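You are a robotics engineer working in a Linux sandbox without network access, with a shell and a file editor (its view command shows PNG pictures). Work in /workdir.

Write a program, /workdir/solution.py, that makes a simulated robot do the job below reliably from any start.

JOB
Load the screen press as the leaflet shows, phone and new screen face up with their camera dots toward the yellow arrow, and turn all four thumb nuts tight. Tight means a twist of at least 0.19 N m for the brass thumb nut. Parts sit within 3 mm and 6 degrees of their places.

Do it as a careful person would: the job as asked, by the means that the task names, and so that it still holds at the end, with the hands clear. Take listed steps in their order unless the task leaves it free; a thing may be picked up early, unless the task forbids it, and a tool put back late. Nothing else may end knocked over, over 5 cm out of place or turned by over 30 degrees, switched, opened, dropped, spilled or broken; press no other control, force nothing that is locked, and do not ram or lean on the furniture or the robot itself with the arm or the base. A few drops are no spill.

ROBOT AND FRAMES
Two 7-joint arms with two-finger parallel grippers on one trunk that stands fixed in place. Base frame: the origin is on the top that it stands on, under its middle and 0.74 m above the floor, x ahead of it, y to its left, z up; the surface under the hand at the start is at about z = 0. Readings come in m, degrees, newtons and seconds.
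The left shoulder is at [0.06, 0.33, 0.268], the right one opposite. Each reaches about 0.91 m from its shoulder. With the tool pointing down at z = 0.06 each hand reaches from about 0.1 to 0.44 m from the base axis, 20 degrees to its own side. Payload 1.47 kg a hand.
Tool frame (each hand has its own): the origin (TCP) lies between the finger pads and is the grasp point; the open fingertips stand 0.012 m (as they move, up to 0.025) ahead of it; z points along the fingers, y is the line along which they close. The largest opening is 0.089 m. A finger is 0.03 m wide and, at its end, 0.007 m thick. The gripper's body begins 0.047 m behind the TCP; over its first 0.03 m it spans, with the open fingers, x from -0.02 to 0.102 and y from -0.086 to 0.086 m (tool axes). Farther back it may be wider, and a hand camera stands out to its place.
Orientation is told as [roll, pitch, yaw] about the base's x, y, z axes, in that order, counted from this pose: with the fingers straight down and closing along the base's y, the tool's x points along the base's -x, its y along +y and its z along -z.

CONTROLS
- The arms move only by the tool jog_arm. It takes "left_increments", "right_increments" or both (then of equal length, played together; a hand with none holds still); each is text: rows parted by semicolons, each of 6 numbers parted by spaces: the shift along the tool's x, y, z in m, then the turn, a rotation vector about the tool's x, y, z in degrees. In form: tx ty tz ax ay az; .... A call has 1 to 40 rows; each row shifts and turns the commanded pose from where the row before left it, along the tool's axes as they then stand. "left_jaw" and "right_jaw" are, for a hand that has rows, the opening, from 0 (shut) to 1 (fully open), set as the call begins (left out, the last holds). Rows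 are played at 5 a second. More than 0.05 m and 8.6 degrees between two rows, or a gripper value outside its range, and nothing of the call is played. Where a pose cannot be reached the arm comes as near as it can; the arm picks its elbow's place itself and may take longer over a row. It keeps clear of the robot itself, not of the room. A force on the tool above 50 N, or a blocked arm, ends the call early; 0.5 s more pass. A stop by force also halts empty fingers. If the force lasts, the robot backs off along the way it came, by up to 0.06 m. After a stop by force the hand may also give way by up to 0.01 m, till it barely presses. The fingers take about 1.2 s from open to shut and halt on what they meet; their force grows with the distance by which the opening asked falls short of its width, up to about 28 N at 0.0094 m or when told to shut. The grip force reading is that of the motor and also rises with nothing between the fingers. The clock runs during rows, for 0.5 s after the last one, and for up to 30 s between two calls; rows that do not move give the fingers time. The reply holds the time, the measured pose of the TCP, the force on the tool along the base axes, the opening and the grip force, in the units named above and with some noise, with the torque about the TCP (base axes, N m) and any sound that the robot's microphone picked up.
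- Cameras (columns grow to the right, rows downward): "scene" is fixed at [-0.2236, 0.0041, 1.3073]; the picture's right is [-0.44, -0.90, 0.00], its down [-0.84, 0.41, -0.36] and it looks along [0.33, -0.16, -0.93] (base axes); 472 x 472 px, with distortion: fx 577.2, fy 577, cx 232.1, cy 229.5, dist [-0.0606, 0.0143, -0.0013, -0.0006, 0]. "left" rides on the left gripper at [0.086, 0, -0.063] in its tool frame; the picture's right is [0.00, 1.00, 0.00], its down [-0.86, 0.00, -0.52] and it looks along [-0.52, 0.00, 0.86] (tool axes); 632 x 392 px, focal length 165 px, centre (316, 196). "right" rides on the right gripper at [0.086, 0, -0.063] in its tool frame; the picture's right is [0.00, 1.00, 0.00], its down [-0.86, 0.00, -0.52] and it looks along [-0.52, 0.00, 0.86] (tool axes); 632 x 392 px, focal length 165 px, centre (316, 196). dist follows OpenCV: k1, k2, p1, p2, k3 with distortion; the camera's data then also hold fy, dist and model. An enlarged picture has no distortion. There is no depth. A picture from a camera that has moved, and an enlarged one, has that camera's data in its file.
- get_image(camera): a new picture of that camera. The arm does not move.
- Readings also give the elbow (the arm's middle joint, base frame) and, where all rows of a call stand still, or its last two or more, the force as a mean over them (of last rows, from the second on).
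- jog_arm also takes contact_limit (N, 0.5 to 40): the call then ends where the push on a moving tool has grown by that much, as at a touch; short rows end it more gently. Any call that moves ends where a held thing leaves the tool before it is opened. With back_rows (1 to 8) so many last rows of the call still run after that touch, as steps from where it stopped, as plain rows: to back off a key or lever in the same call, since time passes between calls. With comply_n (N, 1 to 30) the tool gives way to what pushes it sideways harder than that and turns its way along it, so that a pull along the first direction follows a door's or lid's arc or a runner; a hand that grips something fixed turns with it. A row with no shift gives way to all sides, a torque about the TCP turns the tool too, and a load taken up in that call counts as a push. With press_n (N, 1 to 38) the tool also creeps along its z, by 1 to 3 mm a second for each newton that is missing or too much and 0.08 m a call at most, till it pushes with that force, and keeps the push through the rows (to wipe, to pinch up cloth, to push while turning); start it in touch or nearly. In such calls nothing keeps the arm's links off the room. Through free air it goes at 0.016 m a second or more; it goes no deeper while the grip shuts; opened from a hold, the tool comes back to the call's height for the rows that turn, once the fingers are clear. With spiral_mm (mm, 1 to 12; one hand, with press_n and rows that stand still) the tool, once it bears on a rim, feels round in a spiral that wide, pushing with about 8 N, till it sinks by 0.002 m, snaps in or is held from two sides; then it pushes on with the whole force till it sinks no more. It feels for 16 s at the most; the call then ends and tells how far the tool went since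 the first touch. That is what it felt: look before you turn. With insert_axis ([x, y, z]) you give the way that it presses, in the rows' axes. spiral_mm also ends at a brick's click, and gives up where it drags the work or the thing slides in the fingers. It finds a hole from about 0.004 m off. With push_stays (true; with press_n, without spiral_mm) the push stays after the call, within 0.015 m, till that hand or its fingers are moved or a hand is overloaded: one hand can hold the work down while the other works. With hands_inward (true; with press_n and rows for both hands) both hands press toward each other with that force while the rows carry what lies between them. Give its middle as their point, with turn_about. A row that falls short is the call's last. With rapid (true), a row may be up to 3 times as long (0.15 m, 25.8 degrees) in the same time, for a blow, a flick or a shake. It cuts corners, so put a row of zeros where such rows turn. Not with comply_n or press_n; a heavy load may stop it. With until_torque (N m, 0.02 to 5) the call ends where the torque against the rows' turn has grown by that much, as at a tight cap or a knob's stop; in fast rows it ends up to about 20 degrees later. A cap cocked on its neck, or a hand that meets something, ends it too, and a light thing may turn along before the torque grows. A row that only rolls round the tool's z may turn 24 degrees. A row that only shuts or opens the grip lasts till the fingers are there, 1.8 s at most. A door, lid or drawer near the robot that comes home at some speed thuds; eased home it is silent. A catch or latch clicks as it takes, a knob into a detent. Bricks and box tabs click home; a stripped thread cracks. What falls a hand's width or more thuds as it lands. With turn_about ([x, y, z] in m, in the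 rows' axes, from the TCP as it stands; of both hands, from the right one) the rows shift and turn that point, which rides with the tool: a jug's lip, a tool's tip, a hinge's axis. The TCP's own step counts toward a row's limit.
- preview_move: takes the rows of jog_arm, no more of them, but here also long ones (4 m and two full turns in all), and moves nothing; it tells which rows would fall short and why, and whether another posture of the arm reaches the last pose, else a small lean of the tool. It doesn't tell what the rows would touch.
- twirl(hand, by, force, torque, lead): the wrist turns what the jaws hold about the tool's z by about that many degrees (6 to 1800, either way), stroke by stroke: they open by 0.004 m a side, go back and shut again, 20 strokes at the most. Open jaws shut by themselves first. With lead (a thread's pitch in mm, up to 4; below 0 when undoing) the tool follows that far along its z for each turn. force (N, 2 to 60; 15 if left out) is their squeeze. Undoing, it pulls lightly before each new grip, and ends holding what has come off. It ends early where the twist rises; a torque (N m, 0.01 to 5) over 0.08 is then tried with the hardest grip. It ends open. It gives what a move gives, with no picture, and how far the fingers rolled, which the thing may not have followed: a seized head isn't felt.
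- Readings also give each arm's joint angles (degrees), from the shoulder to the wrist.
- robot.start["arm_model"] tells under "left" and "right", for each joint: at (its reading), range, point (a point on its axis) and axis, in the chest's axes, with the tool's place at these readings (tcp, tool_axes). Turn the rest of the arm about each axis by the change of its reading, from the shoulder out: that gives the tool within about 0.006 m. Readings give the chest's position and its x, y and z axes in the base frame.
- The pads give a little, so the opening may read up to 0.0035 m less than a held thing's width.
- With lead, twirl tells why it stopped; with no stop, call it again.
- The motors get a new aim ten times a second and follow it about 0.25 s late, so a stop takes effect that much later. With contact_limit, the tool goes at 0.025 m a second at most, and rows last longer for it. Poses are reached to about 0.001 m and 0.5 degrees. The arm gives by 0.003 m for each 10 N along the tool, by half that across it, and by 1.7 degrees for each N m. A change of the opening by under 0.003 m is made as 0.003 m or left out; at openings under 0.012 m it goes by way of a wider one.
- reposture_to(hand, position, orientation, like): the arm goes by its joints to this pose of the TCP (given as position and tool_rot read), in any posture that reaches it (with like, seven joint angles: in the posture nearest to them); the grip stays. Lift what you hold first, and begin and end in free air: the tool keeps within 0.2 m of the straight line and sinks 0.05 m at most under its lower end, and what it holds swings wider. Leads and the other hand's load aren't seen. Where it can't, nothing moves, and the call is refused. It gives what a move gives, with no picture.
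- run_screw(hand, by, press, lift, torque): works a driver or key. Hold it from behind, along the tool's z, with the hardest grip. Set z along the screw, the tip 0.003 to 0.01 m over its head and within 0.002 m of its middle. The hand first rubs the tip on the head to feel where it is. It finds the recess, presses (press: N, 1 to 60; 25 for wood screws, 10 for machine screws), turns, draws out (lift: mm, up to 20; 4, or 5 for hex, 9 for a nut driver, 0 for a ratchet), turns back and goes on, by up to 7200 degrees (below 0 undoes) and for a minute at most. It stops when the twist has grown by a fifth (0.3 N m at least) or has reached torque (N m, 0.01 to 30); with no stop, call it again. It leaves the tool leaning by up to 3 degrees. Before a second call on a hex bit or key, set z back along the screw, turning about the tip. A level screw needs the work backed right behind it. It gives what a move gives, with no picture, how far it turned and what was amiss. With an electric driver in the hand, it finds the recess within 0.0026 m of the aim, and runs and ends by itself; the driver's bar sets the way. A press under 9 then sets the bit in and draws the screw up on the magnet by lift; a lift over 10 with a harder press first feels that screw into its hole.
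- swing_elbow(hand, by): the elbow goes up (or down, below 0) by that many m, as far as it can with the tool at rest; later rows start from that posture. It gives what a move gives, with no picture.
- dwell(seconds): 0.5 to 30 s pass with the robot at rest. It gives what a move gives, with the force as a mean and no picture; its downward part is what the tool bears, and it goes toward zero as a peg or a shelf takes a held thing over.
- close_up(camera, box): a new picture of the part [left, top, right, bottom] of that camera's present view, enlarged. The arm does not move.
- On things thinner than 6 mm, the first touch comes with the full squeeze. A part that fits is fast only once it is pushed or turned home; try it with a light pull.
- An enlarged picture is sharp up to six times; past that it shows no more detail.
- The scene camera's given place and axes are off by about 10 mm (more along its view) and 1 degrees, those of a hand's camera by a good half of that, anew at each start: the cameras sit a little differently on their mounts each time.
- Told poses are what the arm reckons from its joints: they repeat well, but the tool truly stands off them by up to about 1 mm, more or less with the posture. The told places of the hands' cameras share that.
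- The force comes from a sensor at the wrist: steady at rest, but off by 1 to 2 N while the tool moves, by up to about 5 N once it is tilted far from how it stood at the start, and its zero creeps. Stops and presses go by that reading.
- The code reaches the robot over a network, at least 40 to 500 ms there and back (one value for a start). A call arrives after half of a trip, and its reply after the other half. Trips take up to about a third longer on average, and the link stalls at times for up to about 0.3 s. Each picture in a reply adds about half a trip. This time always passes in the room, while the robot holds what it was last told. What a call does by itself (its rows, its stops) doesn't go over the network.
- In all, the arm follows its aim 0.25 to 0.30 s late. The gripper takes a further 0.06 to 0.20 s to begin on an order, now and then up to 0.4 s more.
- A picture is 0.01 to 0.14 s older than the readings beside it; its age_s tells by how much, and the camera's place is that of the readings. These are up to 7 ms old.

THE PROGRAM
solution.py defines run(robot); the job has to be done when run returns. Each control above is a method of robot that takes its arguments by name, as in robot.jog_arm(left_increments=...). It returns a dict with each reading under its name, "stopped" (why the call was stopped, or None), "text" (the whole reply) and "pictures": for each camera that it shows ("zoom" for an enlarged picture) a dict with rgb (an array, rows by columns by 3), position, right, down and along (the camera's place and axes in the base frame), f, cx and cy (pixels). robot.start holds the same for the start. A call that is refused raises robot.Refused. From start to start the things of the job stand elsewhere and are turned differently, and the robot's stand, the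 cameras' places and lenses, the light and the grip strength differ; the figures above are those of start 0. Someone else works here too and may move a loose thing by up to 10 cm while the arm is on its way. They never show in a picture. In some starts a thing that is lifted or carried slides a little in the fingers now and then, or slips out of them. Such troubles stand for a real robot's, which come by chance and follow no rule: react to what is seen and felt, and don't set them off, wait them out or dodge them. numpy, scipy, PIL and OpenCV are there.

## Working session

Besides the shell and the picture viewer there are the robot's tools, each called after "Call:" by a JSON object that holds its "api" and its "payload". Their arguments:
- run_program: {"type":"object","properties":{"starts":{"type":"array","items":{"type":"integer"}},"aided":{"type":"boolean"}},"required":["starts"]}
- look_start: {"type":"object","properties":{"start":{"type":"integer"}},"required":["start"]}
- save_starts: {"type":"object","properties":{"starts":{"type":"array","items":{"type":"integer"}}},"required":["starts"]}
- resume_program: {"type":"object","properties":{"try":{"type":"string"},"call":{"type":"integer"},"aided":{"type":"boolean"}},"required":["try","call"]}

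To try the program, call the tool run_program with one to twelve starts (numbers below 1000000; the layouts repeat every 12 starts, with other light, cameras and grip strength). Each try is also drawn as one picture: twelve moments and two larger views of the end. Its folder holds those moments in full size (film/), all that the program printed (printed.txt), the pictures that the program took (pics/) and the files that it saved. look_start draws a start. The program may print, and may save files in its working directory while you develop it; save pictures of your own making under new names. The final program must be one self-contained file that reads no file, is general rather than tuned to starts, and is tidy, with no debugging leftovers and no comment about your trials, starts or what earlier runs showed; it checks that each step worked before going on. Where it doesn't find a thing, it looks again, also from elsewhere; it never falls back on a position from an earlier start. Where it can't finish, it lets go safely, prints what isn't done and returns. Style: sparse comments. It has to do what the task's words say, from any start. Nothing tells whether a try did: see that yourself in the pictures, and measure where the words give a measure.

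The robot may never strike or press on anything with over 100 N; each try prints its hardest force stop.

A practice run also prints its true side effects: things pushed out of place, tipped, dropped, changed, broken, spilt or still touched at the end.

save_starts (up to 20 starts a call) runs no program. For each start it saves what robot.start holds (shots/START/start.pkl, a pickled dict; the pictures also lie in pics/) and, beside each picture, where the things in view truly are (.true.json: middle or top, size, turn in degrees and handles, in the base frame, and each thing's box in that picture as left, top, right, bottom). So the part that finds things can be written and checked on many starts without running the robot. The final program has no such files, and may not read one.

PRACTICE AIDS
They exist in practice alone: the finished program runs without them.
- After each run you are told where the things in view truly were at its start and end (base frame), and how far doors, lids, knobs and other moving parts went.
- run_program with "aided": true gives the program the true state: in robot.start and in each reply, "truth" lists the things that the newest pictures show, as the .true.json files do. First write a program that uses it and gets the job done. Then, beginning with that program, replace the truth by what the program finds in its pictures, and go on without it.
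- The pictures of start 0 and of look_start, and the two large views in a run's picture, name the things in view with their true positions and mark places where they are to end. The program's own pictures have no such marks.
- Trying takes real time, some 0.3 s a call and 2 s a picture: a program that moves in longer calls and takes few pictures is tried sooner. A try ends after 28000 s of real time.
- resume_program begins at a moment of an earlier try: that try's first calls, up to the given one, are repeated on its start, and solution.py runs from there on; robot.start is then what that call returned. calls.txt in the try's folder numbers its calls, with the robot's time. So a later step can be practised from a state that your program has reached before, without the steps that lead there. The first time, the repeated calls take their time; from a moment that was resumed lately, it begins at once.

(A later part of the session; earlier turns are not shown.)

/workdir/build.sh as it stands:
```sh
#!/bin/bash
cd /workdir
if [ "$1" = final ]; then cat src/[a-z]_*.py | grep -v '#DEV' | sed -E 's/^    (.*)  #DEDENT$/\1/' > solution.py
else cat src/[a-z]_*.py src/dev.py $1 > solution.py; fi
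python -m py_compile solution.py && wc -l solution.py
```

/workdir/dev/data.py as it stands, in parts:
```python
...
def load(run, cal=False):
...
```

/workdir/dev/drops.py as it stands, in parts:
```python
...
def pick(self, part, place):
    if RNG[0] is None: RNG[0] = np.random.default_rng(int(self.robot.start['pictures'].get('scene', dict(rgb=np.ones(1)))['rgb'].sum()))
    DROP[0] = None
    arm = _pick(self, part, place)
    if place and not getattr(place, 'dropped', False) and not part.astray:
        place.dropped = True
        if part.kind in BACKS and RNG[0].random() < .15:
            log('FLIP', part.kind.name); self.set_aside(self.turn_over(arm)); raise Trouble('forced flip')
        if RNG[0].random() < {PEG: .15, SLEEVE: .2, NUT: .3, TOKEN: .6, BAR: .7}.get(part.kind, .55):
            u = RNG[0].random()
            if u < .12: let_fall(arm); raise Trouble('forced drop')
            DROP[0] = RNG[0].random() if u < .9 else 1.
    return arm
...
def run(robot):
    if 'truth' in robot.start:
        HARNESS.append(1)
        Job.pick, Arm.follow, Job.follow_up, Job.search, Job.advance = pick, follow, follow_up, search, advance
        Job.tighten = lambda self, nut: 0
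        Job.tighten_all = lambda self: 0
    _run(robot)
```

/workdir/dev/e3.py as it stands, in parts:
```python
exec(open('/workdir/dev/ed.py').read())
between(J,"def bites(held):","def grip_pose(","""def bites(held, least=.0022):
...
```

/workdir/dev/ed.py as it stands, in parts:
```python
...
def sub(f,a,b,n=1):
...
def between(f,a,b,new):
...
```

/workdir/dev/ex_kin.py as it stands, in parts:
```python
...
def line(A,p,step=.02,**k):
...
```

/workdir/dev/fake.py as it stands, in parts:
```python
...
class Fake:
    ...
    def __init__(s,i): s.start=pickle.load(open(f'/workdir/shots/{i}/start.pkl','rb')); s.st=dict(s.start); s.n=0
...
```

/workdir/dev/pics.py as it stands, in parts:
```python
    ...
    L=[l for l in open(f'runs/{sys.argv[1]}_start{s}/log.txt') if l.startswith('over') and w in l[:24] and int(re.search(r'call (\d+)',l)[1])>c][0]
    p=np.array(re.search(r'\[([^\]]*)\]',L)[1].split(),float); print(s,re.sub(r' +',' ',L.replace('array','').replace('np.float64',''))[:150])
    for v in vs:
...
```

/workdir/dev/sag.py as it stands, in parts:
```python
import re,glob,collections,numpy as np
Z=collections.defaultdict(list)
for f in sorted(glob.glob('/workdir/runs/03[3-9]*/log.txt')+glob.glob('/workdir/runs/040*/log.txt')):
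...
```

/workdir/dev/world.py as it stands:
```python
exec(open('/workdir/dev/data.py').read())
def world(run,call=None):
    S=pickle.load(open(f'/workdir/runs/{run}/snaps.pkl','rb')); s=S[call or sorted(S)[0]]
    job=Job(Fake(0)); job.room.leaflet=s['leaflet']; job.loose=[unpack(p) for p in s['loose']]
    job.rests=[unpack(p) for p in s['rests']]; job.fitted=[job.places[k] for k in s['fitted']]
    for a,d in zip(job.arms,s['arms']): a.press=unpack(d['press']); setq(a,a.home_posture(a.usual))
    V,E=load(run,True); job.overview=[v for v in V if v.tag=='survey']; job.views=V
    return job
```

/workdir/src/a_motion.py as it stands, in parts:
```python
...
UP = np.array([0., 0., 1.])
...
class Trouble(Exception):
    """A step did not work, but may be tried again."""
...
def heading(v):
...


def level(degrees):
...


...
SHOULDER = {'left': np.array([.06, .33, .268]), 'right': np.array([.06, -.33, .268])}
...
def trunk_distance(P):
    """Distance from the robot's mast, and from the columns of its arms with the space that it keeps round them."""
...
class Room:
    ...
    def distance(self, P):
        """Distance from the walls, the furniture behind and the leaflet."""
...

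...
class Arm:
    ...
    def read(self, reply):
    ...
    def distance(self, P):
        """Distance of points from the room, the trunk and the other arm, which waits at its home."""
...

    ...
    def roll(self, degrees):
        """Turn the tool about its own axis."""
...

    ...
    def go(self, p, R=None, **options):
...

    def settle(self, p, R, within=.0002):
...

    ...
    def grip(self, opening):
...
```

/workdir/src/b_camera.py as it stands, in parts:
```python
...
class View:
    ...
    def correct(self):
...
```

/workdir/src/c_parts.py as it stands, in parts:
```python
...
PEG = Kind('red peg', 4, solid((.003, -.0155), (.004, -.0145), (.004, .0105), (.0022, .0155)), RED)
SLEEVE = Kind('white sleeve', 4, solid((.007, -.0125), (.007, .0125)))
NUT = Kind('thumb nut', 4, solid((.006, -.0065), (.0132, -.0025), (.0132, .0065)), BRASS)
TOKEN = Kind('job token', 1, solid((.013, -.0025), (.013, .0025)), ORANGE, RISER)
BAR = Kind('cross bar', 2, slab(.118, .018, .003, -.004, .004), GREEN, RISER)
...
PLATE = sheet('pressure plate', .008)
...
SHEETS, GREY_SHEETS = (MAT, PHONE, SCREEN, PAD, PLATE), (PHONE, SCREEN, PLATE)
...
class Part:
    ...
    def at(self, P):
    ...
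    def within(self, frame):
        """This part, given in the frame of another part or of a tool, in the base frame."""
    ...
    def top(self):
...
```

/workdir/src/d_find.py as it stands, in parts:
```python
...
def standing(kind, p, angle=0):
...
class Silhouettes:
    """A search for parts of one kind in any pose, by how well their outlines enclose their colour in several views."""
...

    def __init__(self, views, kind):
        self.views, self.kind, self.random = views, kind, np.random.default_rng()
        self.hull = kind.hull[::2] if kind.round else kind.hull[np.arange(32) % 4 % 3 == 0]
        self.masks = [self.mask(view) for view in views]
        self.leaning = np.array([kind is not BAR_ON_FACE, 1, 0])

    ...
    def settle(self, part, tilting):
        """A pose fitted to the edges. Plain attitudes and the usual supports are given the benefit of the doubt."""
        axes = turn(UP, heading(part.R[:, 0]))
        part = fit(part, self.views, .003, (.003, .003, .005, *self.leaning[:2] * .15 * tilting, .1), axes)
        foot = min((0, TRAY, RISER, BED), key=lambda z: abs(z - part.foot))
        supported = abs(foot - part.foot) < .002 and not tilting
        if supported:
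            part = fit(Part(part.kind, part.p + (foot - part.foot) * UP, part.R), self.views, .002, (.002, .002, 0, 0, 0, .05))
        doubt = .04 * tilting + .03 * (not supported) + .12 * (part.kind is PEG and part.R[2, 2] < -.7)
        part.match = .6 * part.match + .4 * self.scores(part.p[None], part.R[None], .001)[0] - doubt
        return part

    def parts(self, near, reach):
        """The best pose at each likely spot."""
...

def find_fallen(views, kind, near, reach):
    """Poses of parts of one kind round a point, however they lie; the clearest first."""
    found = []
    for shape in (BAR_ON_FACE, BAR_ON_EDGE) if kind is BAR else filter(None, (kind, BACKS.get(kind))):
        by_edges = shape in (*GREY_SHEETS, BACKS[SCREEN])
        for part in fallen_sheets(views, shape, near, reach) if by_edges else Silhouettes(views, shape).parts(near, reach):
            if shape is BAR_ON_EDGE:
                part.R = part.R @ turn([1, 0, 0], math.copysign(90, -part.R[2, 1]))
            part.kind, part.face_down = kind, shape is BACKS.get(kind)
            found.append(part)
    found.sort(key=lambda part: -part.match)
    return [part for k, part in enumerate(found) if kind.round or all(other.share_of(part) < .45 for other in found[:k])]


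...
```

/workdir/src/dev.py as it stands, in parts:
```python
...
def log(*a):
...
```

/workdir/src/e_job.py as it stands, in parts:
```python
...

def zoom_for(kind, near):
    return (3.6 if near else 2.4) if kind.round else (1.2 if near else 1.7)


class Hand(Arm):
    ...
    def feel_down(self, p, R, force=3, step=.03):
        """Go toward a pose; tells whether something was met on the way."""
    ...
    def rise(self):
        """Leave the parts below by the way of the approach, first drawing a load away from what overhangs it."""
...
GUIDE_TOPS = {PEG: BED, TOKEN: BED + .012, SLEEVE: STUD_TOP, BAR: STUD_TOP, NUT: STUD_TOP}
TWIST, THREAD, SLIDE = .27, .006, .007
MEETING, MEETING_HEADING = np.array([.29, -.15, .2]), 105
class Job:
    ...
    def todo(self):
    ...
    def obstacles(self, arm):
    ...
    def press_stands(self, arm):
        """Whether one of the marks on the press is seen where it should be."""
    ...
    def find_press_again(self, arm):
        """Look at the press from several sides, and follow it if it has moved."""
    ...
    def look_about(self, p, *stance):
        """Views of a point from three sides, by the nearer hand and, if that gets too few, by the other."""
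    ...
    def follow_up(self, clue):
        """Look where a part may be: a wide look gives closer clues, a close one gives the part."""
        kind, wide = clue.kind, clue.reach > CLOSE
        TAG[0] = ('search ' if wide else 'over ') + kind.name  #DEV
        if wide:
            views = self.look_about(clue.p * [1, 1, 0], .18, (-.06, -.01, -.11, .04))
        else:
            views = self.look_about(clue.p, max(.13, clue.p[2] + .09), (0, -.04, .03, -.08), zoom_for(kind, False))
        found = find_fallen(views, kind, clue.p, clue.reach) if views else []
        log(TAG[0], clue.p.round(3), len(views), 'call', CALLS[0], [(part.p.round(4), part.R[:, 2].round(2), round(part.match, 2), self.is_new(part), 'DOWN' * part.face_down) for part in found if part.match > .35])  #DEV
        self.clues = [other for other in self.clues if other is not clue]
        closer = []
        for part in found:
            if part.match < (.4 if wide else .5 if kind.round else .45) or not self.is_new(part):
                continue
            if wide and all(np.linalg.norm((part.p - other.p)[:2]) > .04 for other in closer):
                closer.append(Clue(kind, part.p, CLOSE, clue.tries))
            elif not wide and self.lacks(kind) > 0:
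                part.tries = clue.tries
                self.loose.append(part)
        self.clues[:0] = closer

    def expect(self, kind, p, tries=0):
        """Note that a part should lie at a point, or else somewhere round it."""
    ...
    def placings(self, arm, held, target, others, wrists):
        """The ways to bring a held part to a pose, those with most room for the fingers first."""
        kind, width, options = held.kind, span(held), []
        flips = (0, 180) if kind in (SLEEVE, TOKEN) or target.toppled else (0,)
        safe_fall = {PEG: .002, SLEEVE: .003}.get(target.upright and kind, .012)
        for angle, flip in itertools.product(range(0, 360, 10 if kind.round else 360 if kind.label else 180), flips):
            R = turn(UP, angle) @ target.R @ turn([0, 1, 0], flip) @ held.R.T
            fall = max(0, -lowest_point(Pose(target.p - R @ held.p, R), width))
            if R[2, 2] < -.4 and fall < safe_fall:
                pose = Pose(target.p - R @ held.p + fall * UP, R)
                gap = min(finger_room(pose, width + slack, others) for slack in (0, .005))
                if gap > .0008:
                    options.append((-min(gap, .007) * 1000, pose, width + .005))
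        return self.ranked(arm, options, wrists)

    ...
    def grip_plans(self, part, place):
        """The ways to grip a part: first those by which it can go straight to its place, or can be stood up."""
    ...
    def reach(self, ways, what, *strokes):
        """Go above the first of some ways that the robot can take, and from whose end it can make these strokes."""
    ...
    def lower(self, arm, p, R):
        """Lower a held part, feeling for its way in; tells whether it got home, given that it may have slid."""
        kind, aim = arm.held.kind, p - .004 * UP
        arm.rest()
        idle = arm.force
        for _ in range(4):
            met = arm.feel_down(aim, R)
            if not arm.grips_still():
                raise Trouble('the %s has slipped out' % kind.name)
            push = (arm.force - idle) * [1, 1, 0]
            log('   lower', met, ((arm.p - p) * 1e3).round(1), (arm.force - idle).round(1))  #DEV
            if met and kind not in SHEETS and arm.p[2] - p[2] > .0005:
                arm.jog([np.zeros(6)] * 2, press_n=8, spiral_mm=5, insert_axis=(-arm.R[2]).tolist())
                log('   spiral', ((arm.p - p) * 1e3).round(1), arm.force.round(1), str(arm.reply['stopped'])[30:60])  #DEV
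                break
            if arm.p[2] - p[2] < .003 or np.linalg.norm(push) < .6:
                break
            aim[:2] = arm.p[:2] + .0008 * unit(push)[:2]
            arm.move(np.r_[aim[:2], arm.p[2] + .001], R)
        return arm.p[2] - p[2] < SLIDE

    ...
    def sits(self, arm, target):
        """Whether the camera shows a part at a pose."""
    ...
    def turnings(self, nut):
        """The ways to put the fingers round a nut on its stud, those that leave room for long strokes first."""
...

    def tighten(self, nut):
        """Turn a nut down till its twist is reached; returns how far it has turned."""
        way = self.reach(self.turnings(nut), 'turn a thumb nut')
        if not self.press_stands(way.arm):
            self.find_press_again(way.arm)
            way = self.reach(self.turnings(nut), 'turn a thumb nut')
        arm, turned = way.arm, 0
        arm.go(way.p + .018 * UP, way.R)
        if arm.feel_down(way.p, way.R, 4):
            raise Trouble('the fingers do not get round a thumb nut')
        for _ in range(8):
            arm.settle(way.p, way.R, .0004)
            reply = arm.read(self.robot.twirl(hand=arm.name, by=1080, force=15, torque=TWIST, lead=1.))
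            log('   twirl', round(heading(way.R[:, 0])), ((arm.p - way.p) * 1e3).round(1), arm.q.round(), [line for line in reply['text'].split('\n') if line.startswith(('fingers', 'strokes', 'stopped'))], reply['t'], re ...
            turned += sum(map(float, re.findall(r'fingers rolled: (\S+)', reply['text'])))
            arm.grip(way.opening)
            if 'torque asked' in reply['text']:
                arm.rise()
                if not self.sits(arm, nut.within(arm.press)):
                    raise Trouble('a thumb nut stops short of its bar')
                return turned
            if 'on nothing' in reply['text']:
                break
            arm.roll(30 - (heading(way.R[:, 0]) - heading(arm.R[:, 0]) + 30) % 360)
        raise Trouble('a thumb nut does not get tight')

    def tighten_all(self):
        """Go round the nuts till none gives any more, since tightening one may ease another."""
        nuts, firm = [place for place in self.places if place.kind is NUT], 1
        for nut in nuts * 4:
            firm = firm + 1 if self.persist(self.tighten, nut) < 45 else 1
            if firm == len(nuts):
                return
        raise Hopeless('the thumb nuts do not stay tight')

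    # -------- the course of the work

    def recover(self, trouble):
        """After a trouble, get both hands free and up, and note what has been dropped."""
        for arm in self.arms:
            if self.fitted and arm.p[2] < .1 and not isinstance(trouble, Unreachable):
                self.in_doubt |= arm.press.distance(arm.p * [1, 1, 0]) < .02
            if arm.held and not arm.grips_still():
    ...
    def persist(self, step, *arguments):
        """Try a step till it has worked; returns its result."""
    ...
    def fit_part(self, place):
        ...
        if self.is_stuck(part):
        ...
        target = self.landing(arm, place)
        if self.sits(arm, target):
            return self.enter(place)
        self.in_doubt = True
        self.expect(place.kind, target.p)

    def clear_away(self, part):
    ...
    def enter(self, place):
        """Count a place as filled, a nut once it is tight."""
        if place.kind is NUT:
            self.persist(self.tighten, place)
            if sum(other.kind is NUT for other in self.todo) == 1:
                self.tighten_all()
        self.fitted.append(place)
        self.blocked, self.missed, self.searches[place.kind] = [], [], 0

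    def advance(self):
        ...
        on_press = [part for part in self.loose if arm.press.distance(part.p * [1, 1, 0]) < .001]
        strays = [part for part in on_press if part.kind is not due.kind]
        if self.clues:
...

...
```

View /workdir/v/a.png

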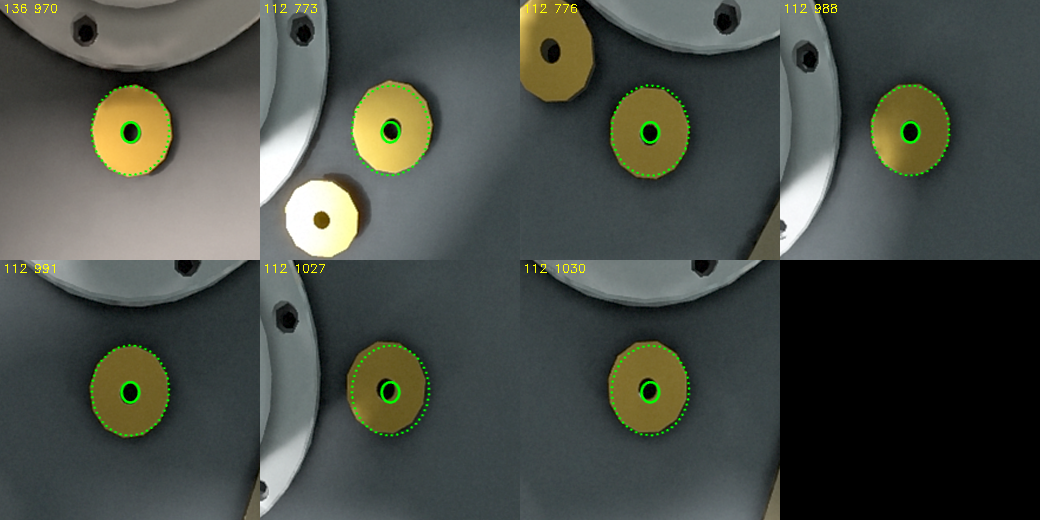

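```bash
cd /workdir; cat dev/ed.py; python - <<'E'
exec(open('dev/ed.py').read())
sub(J,'''        if wide:
            views = self.look_about(clue.p * [1, 1, 0], .18, (-.06, -.01, -.11, .04))
        else:
            views = self.look_about(clue.p, max(.13, clue.p[2] + .09), (0, -.04, .03, -.08), zoom_for(kind, False))
''','''        zoom = 1.6 if wide else zoom_for(kind, False)
        views = [] if wide else self.look_about(clue.p, max(.13, clue.p[2] + .09), (0, -.04, .03, -.08), zoom)
        if baseline(views) < .08:
            views += self.look_about(clue.p * [1, 1, not wide], .18, (-.06, -.01, -.11, .04), zoom)
''')
sub(J,'''def zoom_for(kind, near):''','''def baseline(views):
    """The greatest distance between the cameras of some views."""
    return max((np.linalg.norm(a.p - b.p) for a, b in itertools.combinations(views, 2)), default=0)


def zoom_for(kind, near):''')
sub(D,'''        doubt = .04 * tilting + .03 * (not supported) + .12 * (part.kind is PEG and part.R[2, 2] < -.7)
''','''        doubt = .04 * tilting + .03 * (not supported) + .02 * (foot > 0) + .12 * (part.kind is PEG and part.R[2, 2] < -.7)
''')
sub(J,'''                    options.append((-min(gap, .007) * 1000, pose, width + .005))''','''                    options.append((-min(gap, .007) * 3000, pose, width + .005))''')
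sub(J,'''            if met and kind not in SHEETS and arm.p[2] - p[2] > .0005:
''','''            if kind is BAR and arm.p[2] - p[2] < .012:
                arm.feel_down(p, R, 2, .001)  # it is on its studs, and feeling round would drag the plate
                break
            if met and kind not in SHEETS and arm.p[2] - p[2] > .0005:
''')
E
cat > dev/t64.py <<'E'
exec(open('dev/data.py').read())
for s,pairs in ((136,((961,979),)),(112,((770,776),(770,802),(1024,1039)))):
    V,E=load(f'044_start{s}',True)
    for v in V: v.correct()
    for a,b in pairs:
        vs=[v for v in V if v.tag.startswith('over th') and b-30<v.call<=b][-(1 if s==136 else 2):]+[v for v in V if v.tag.startswith('search th') and v.call<=a][-3:]
        for rep in range(2):
            f=find_fallen(vs,NUT,np.array([.041,-.409,.01] if s==136 else [.078,-.415,.01]),.07)
            print(s,b,round(baseline(vs),2),[(q.p.round(4),q.R[:,2].round(1),round(q.match,2)) for q in f[:3]])
E
./build.sh; python dev/t64.py 2>&1 | sed 's/array//g; s/np.float64//g'
```

```text
A,B,C,D,J=['/workdir/src/'+x+'.py' for x in 'a_motion b_camera c_parts d_find e_job'.split()]
def sub(f,a,b,n=1):
    s=open(f).read(); assert s.count(a)>=1,(f,a); open(f,'w').write(s.replace(a,b) if n==0 else s.replace(a,b,n))
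def between(f,a,b,new):
    s=open(f).read(); i=s.index(a); j=s.index(b,i) if b else len(s); open(f,'w').write(s[:i]+new+s[j:])
2241 solution.py
136 979 0.14 [(([ 0.0415, -0.4093,  0.0065]), ([0., 0., 1.]), (0.62)), (([ 0.0415, -0.4093,  0.0065]), ([0., 0., 1.]), (0.61)), (([ 0.0415, -0.4093,  0.0065]), ([0., 0., 1.]), (0.61))]
136 979 0.14 [(([ 0.0415, -0.4093,  0.0065]), ([0., 0., 1.]), (0.62)), (([ 0.0415, -0.4093,  0.0065]), ([0., 0., 1.]), (0.61)), (([ 0.0415, -0.4093,  0.0065]), ([0., 0., 1.]), (0.61))]
112 776 0.12 [(([ 0.0781, -0.4158,  0.0093]), ([0., 0., 1.]), (0.55)), (([ 0.078 , -0.4158,  0.0093]), ([0., 0., 1.]), (0.55)), (([ 0.078 , -0.4158,  0.0092]), ([0., 0., 1.]), (0.55))]
112 776 0.12 [(([ 0.0773, -0.4165,  0.0146]), ([ 0.3,  0.4, -0.9]), (0.58)), (([ 0.0781, -0.4159,  0.0115]), ([0., 0., 1.]), (0.56)), (([ 0.078 , -0.4158,  0.0092]), ([0., 0., 1.]), (0.55))]
112 802 0.12 [(([ 0.0787, -0.4162,  0.014 ]), ([-0.3,  0.4, -0.8]), (0.61)), (([ 0.0783, -0.4149,  0.0065]), ([0., 0., 1.]), (0.6)), (([ 0.0782, -0.415 ,  0.0065]), ([0., 0., 1.]), (0.6))]
112 802 0.12 [(([ 0.0773, -0.4161,  0.0132]), ([ 0.3,  0.5, -0.8]), (0.61)), (([ 0.0782, -0.415 ,  0.0065]), ([0., 0., 1.]), (0.6)), (([ 0.0782, -0.415 ,  0.0065]), ([0., 0., 1.]), (0.58))]
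112 1039 0.21 [(([ 0.0769, -0.414 ,  0.0086]), ([0., 0., 1.]), (0.6)), (([ 0.0766, -0.415 ,  0.0133]), ([ 0.3,  0.6, -0.8]), (0.59)), (([ 0.0771, -0.4134,  0.0081]), ([-0. , -0.1,  1. ]), (0.59))]
112 1039 0.21 [(([ 0.077 , -0.414 ,  0.0087]), ([0., 0., 1.]), (0.61)), (([ 0.0767, -0.4151,  0.0132]), ([ 0.2,  0.6, -0.8]), (0.59)), (([ 0.0771, -0.4136,  0.0065]), ([0., 0., 1.]), (0.58))]
```

```bash
cd /workdir; grep -n 're\.\(findall\|search\|match\)' src/[a-e]_*.py; python - <<'E'
exec(open('dev/ed.py').read())
sub(A,'import re\n','')
between(J,'''    def tighten(self, nut):''','''    # -------- the course of the work''','''    def tighten(self, nut):
        """Turn a nut down till its twist is reached. Less is asked for once the fingers keep slipping."""
        way = self.reach(self.turnings(nut), 'turn a thumb nut')
        if not self.press_stands(way.arm):
            self.find_press_again(way.arm)
            way = self.reach(self.turnings(nut), 'turn a thumb nut')
        arm = way.arm
        arm.go(way.p + .018 * UP, way.R)
        if arm.feel_down(way.p, way.R, 4):
            raise Trouble('the fingers do not get round a thumb nut')
        for twist in TWISTS:
            arm.settle(way.p, way.R, .0004)
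            reply = arm.read(self.robot.twirl(hand=arm.name, by=1080, force=15, torque=twist, lead=1.))
            log('   twirl', twist, round(heading(way.R[:, 0])), ((arm.p - way.p) * 1e3).round(1), arm.q.round(), [line for line in reply['text'].split('\\n') if line.startswith(('fingers', 'strokes', 'stopped'))], reply['t'], arm.torque)  #DEV
            arm.grip(way.opening)
            if 'torque asked' in reply['text']:
                arm.rise()
                if not self.sits(arm, nut.within(arm.press)):
                    raise Trouble('a thumb nut stops short of its bar')
                return
            if 'on nothing' in reply['text']:
                break
            arm.roll(30 - (heading(way.R[:, 0]) - heading(arm.R[:, 0]) + 30) % 360)
        raise Trouble('a thumb nut does not get tight')

''')
sub(J,'TWIST, THREAD, SLIDE = .27, .006, .007','TWISTS = .27, .27, .27, .27, .25, .24, .23, .22\nTHREAD, SLIDE = .006, .007')
sub(J,'''        """Count a place as filled, a nut once it is tight."""
        if place.kind is NUT:
            self.persist(self.tighten, place)
            if sum(other.kind is NUT for other in self.todo) == 1:
                self.tighten_all()
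''','''        """Count a place as filled, a nut once it is tight. The last nut may have eased the others."""
        if place.kind is NUT:
            earlier = [other for other in self.fitted if other.kind is NUT]
            for nut in [place] + earlier * (len(earlier) == NUT.count - 1):
                self.persist(self.tighten, nut)
''')
sub(J,'''        if self.sits(arm, target):
            return self.enter(place)
        self.in_doubt = True
        self.expect(place.kind, target.p)
''','''        if not self.sits(arm, target):
            self.in_doubt = True
            return self.expect(place.kind, target.p)
        self.enter(place)
        if place.kind is SLEEVE and self.todo[0].kind is BAR:
            self.in_doubt |= not all(self.sits(arm, top.within(arm.press)) for top in self.fitted if top.kind is PLATE)
''')
sub(J,"strays = [part for part in on_press if part.kind is not due.kind]","strays = [part for part in on_press if part.kind is not due.kind or part.kind in SHEETS]")
# what a part can lean on
sub(D,'''    def __init__(self, views, kind):
        self.views, self.kind, self.random = views, kind, np.random.default_rng()
''','''    def __init__(self, views, kind, things):
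        self.views, self.kind, self.things, self.random = views, kind, things, np.random.default_rng()
''')
sub(D,'''        doubt = .04 * tilting + .03 * (not supported) + .02 * (foot > 0) + .12 * (part.kind is PEG and part.R[2, 2] < -.7)
''','''        hull = part.at(part.kind.hull)
        alone = np.min([trunk_distance(hull)] + [thing.distance(hull) for thing in self.things]) > .004 + part.kind.length / 10
        doubt = (.04 * tilting + .03 * (not supported) + .05 * (alone and (foot > 0 or not supported))
                 + .12 * (part.kind is PEG and part.R[2, 2] < -.7))
''')
sub(D,'''def find_fallen(views, kind, near, reach):
    """Poses of parts of one kind round a point, however they lie; the clearest first."""''','''def find_fallen(views, kind, near, reach, things):
    """Poses of parts of one kind round a point, however they lie on the bench or on other things; the clearest first."""''')
sub(D,"Silhouettes(views, shape).parts(near, reach)","Silhouettes(views, shape, things).parts(near, reach)")
sub(J,"find_fallen(views, kind, clue.p, clue.reach) if views","find_fallen(views, kind, clue.p, clue.reach, self.obstacles(self.left)) if views")
sub('dev/drops.py',"        Job.tighten_all = lambda self: 0\n","")
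E
sed -i 's/,\.07)$/,.07,[])/' dev/t64.py; ./build.sh; python dev/t64.py 2>&1 | sed 's/array//g; s/np.float64//g'; cat dev/fake.py | head -n 12
```

```text
src/e_job.py:908:            turned += sum(map(float, re.findall(r'fingers rolled: (\S+)', reply['text'])))
2236 solution.py
136 979 0.14 [(([ 0.0415, -0.4093,  0.0065]), ([0., 0., 1.]), (0.62)), (([ 0.0415, -0.4093,  0.0065]), ([0., 0., 1.]), (0.62)), (([ 0.0415, -0.4093,  0.0065]), ([0., 0., 1.]), (0.62))]
136 979 0.14 [(([ 0.0415, -0.4093,  0.0065]), ([0., 0., 1.]), (0.62)), (([ 0.0415, -0.4093,  0.0065]), ([0., 0., 1.]), (0.61)), (([ 0.0415, -0.4093,  0.0065]), ([0., 0., 1.]), (0.61))]
112 776 0.12 [(([ 0.0781, -0.4158,  0.0093]), ([0., 0., 1.]), (0.52)), (([ 0.078 , -0.4158,  0.0092]), ([0., 0., 1.]), (0.52)), (([ 0.078 , -0.4158,  0.0092]), ([0., 0., 1.]), (0.52))]
112 776 0.12 [(([ 0.078 , -0.4158,  0.0093]), ([0., 0., 1.]), (0.52)), (([ 0.078 , -0.4158,  0.0092]), ([0., 0., 1.]), (0.52)), (([ 0.0781, -0.4158,  0.0092]), ([0., 0., 1.]), (0.52))]
112 802 0.12 [(([ 0.0782, -0.4149,  0.0065]), ([0., 0., 1.]), (0.6)), (([ 0.0782, -0.4149,  0.0065]), ([0., 0., 1.]), (0.59)), (([ 0.0783, -0.415 ,  0.0065]), ([0., 0., 1.]), (0.59))]
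112 802 0.12 [(([ 0.0783, -0.4149,  0.0065]), ([0., 0., 1.]), (0.6)), (([ 0.0782, -0.4149,  0.0065]), ([0., 0., 1.]), (0.59)), (([ 0.0782, -0.415 ,  0.0065]), ([0., 0., 1.]), (0.59))]
112 1039 0.21 [(([ 0.077 , -0.4136,  0.0065]), ([0., 0., 1.]), (0.58)), (([ 0.077 , -0.4136,  0.0065]), ([0., 0., 1.]), (0.58)), (([ 0.0771, -0.4136,  0.0065]), ([0., 0., 1.]), (0.58))]
112 1039 0.21 [(([ 0.0771, -0.4136,  0.0065]), ([0., 0., 1.]), (0.58)), (([ 0.077 , -0.4135,  0.0065]), ([0., 0., 1.]), (0.58)), (([ 0.077 , -0.4136,  0.0065]), ([0., 0., 1.]), (0.58))]
import pickle,time,sys,json,glob
for f in sorted(glob.glob('/workdir/src/[a-z]_*.py'))+['/workdir/src/dev.py']: exec(compile(open(f).read(),f,'exec'))
class Fake:
    class Refused(Exception): pass
    verbose=False
    def __init__(s,i): s.start=pickle.load(open(f'/workdir/shots/{i}/start.pkl','rb')); s.st=dict(s.start); s.n=0
    def reposture_to(s,hand,position,orientation,like):
        s.n+=1
        if s.verbose: print('   ',hand,np.round(position,3),np.round(orientation),np.round(like))
        s.st.update({hand+'_position':position,hand+'_tool_rot':orientation,hand+'_joint angles':like}); return dict(s.st)
def setq(A,q):
    p,R,_=forward(A.name,np.array(q,float))
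```

```bash
cd /workdir; cat > dev/t65.py <<'E'
exec(open('dev/world.py').read())
job=world('044_start136',979); job.loose=[]; job.rests=[]
for kind,side in ((NUT,'right'),(SLEEVE,'right'),(SLEEVE,'left')):
  for r in (.066+kind.width/2,.088,.1):
    out=[]
    for b in (range(-150,151,30) if side=='right' else range(-150,1,30)):
        part=standing(kind,SHOULDER[side]+r*level(b)); job.loose=[part]
        if job.left.press.distance(part.p)<.015: continue
        w=next(job.grip_plans(part,None),None)
        out.append(f'{b}:'+('--' if w is None else f'{w.arm.name[0]}{math.degrees(math.acos(-w.R[2,2])):.0f}'))
    print(kind.name,side,round(r,3),' '.join(out),flush=True)
E
timeout 550 python dev/t65.py
```

```text
thumb nut right 0.079 -150:-- -120:r55 -90:r55 -60:r55 -30:r55 0:l55 30:-- 60:-- 90:-- 120:-- 150:--
thumb nut right 0.088 -150:-- -120:r42 -90:r42 -60:r42 -30:r42 0:r42 30:r28 60:r42 90:l28 120:r28 150:--
thumb nut right 0.1 -150:-- -120:r20 -90:r20 -60:r20 -30:r20 0:r20 30:r20 60:-- 90:r20 120:r28 150:--
```

```bash
cd /workdir; python - <<'E'
s=open('dev/drops.py').read()
s=s.replace("RNG[0].random() < .15:","RNG[0].random() < .03:").replace("{PEG: .15, SLEEVE: .2, NUT: .3, TOKEN: .6, BAR: .7}.get(part.kind, .55)","{PEG: .03, SLEEVE: .05, NUT: .1, TOKEN: .1, BAR: .18}.get(part.kind, .16)")
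s=s.replace("        Job.tighten = lambda self, nut: 0\n","").replace("> 1500","> 2000")
open('dev/mild.py','w').write(s)
E
./build.sh dev/mild.py; cp -r src old/src_045
```

```text
2285 solution.py
```

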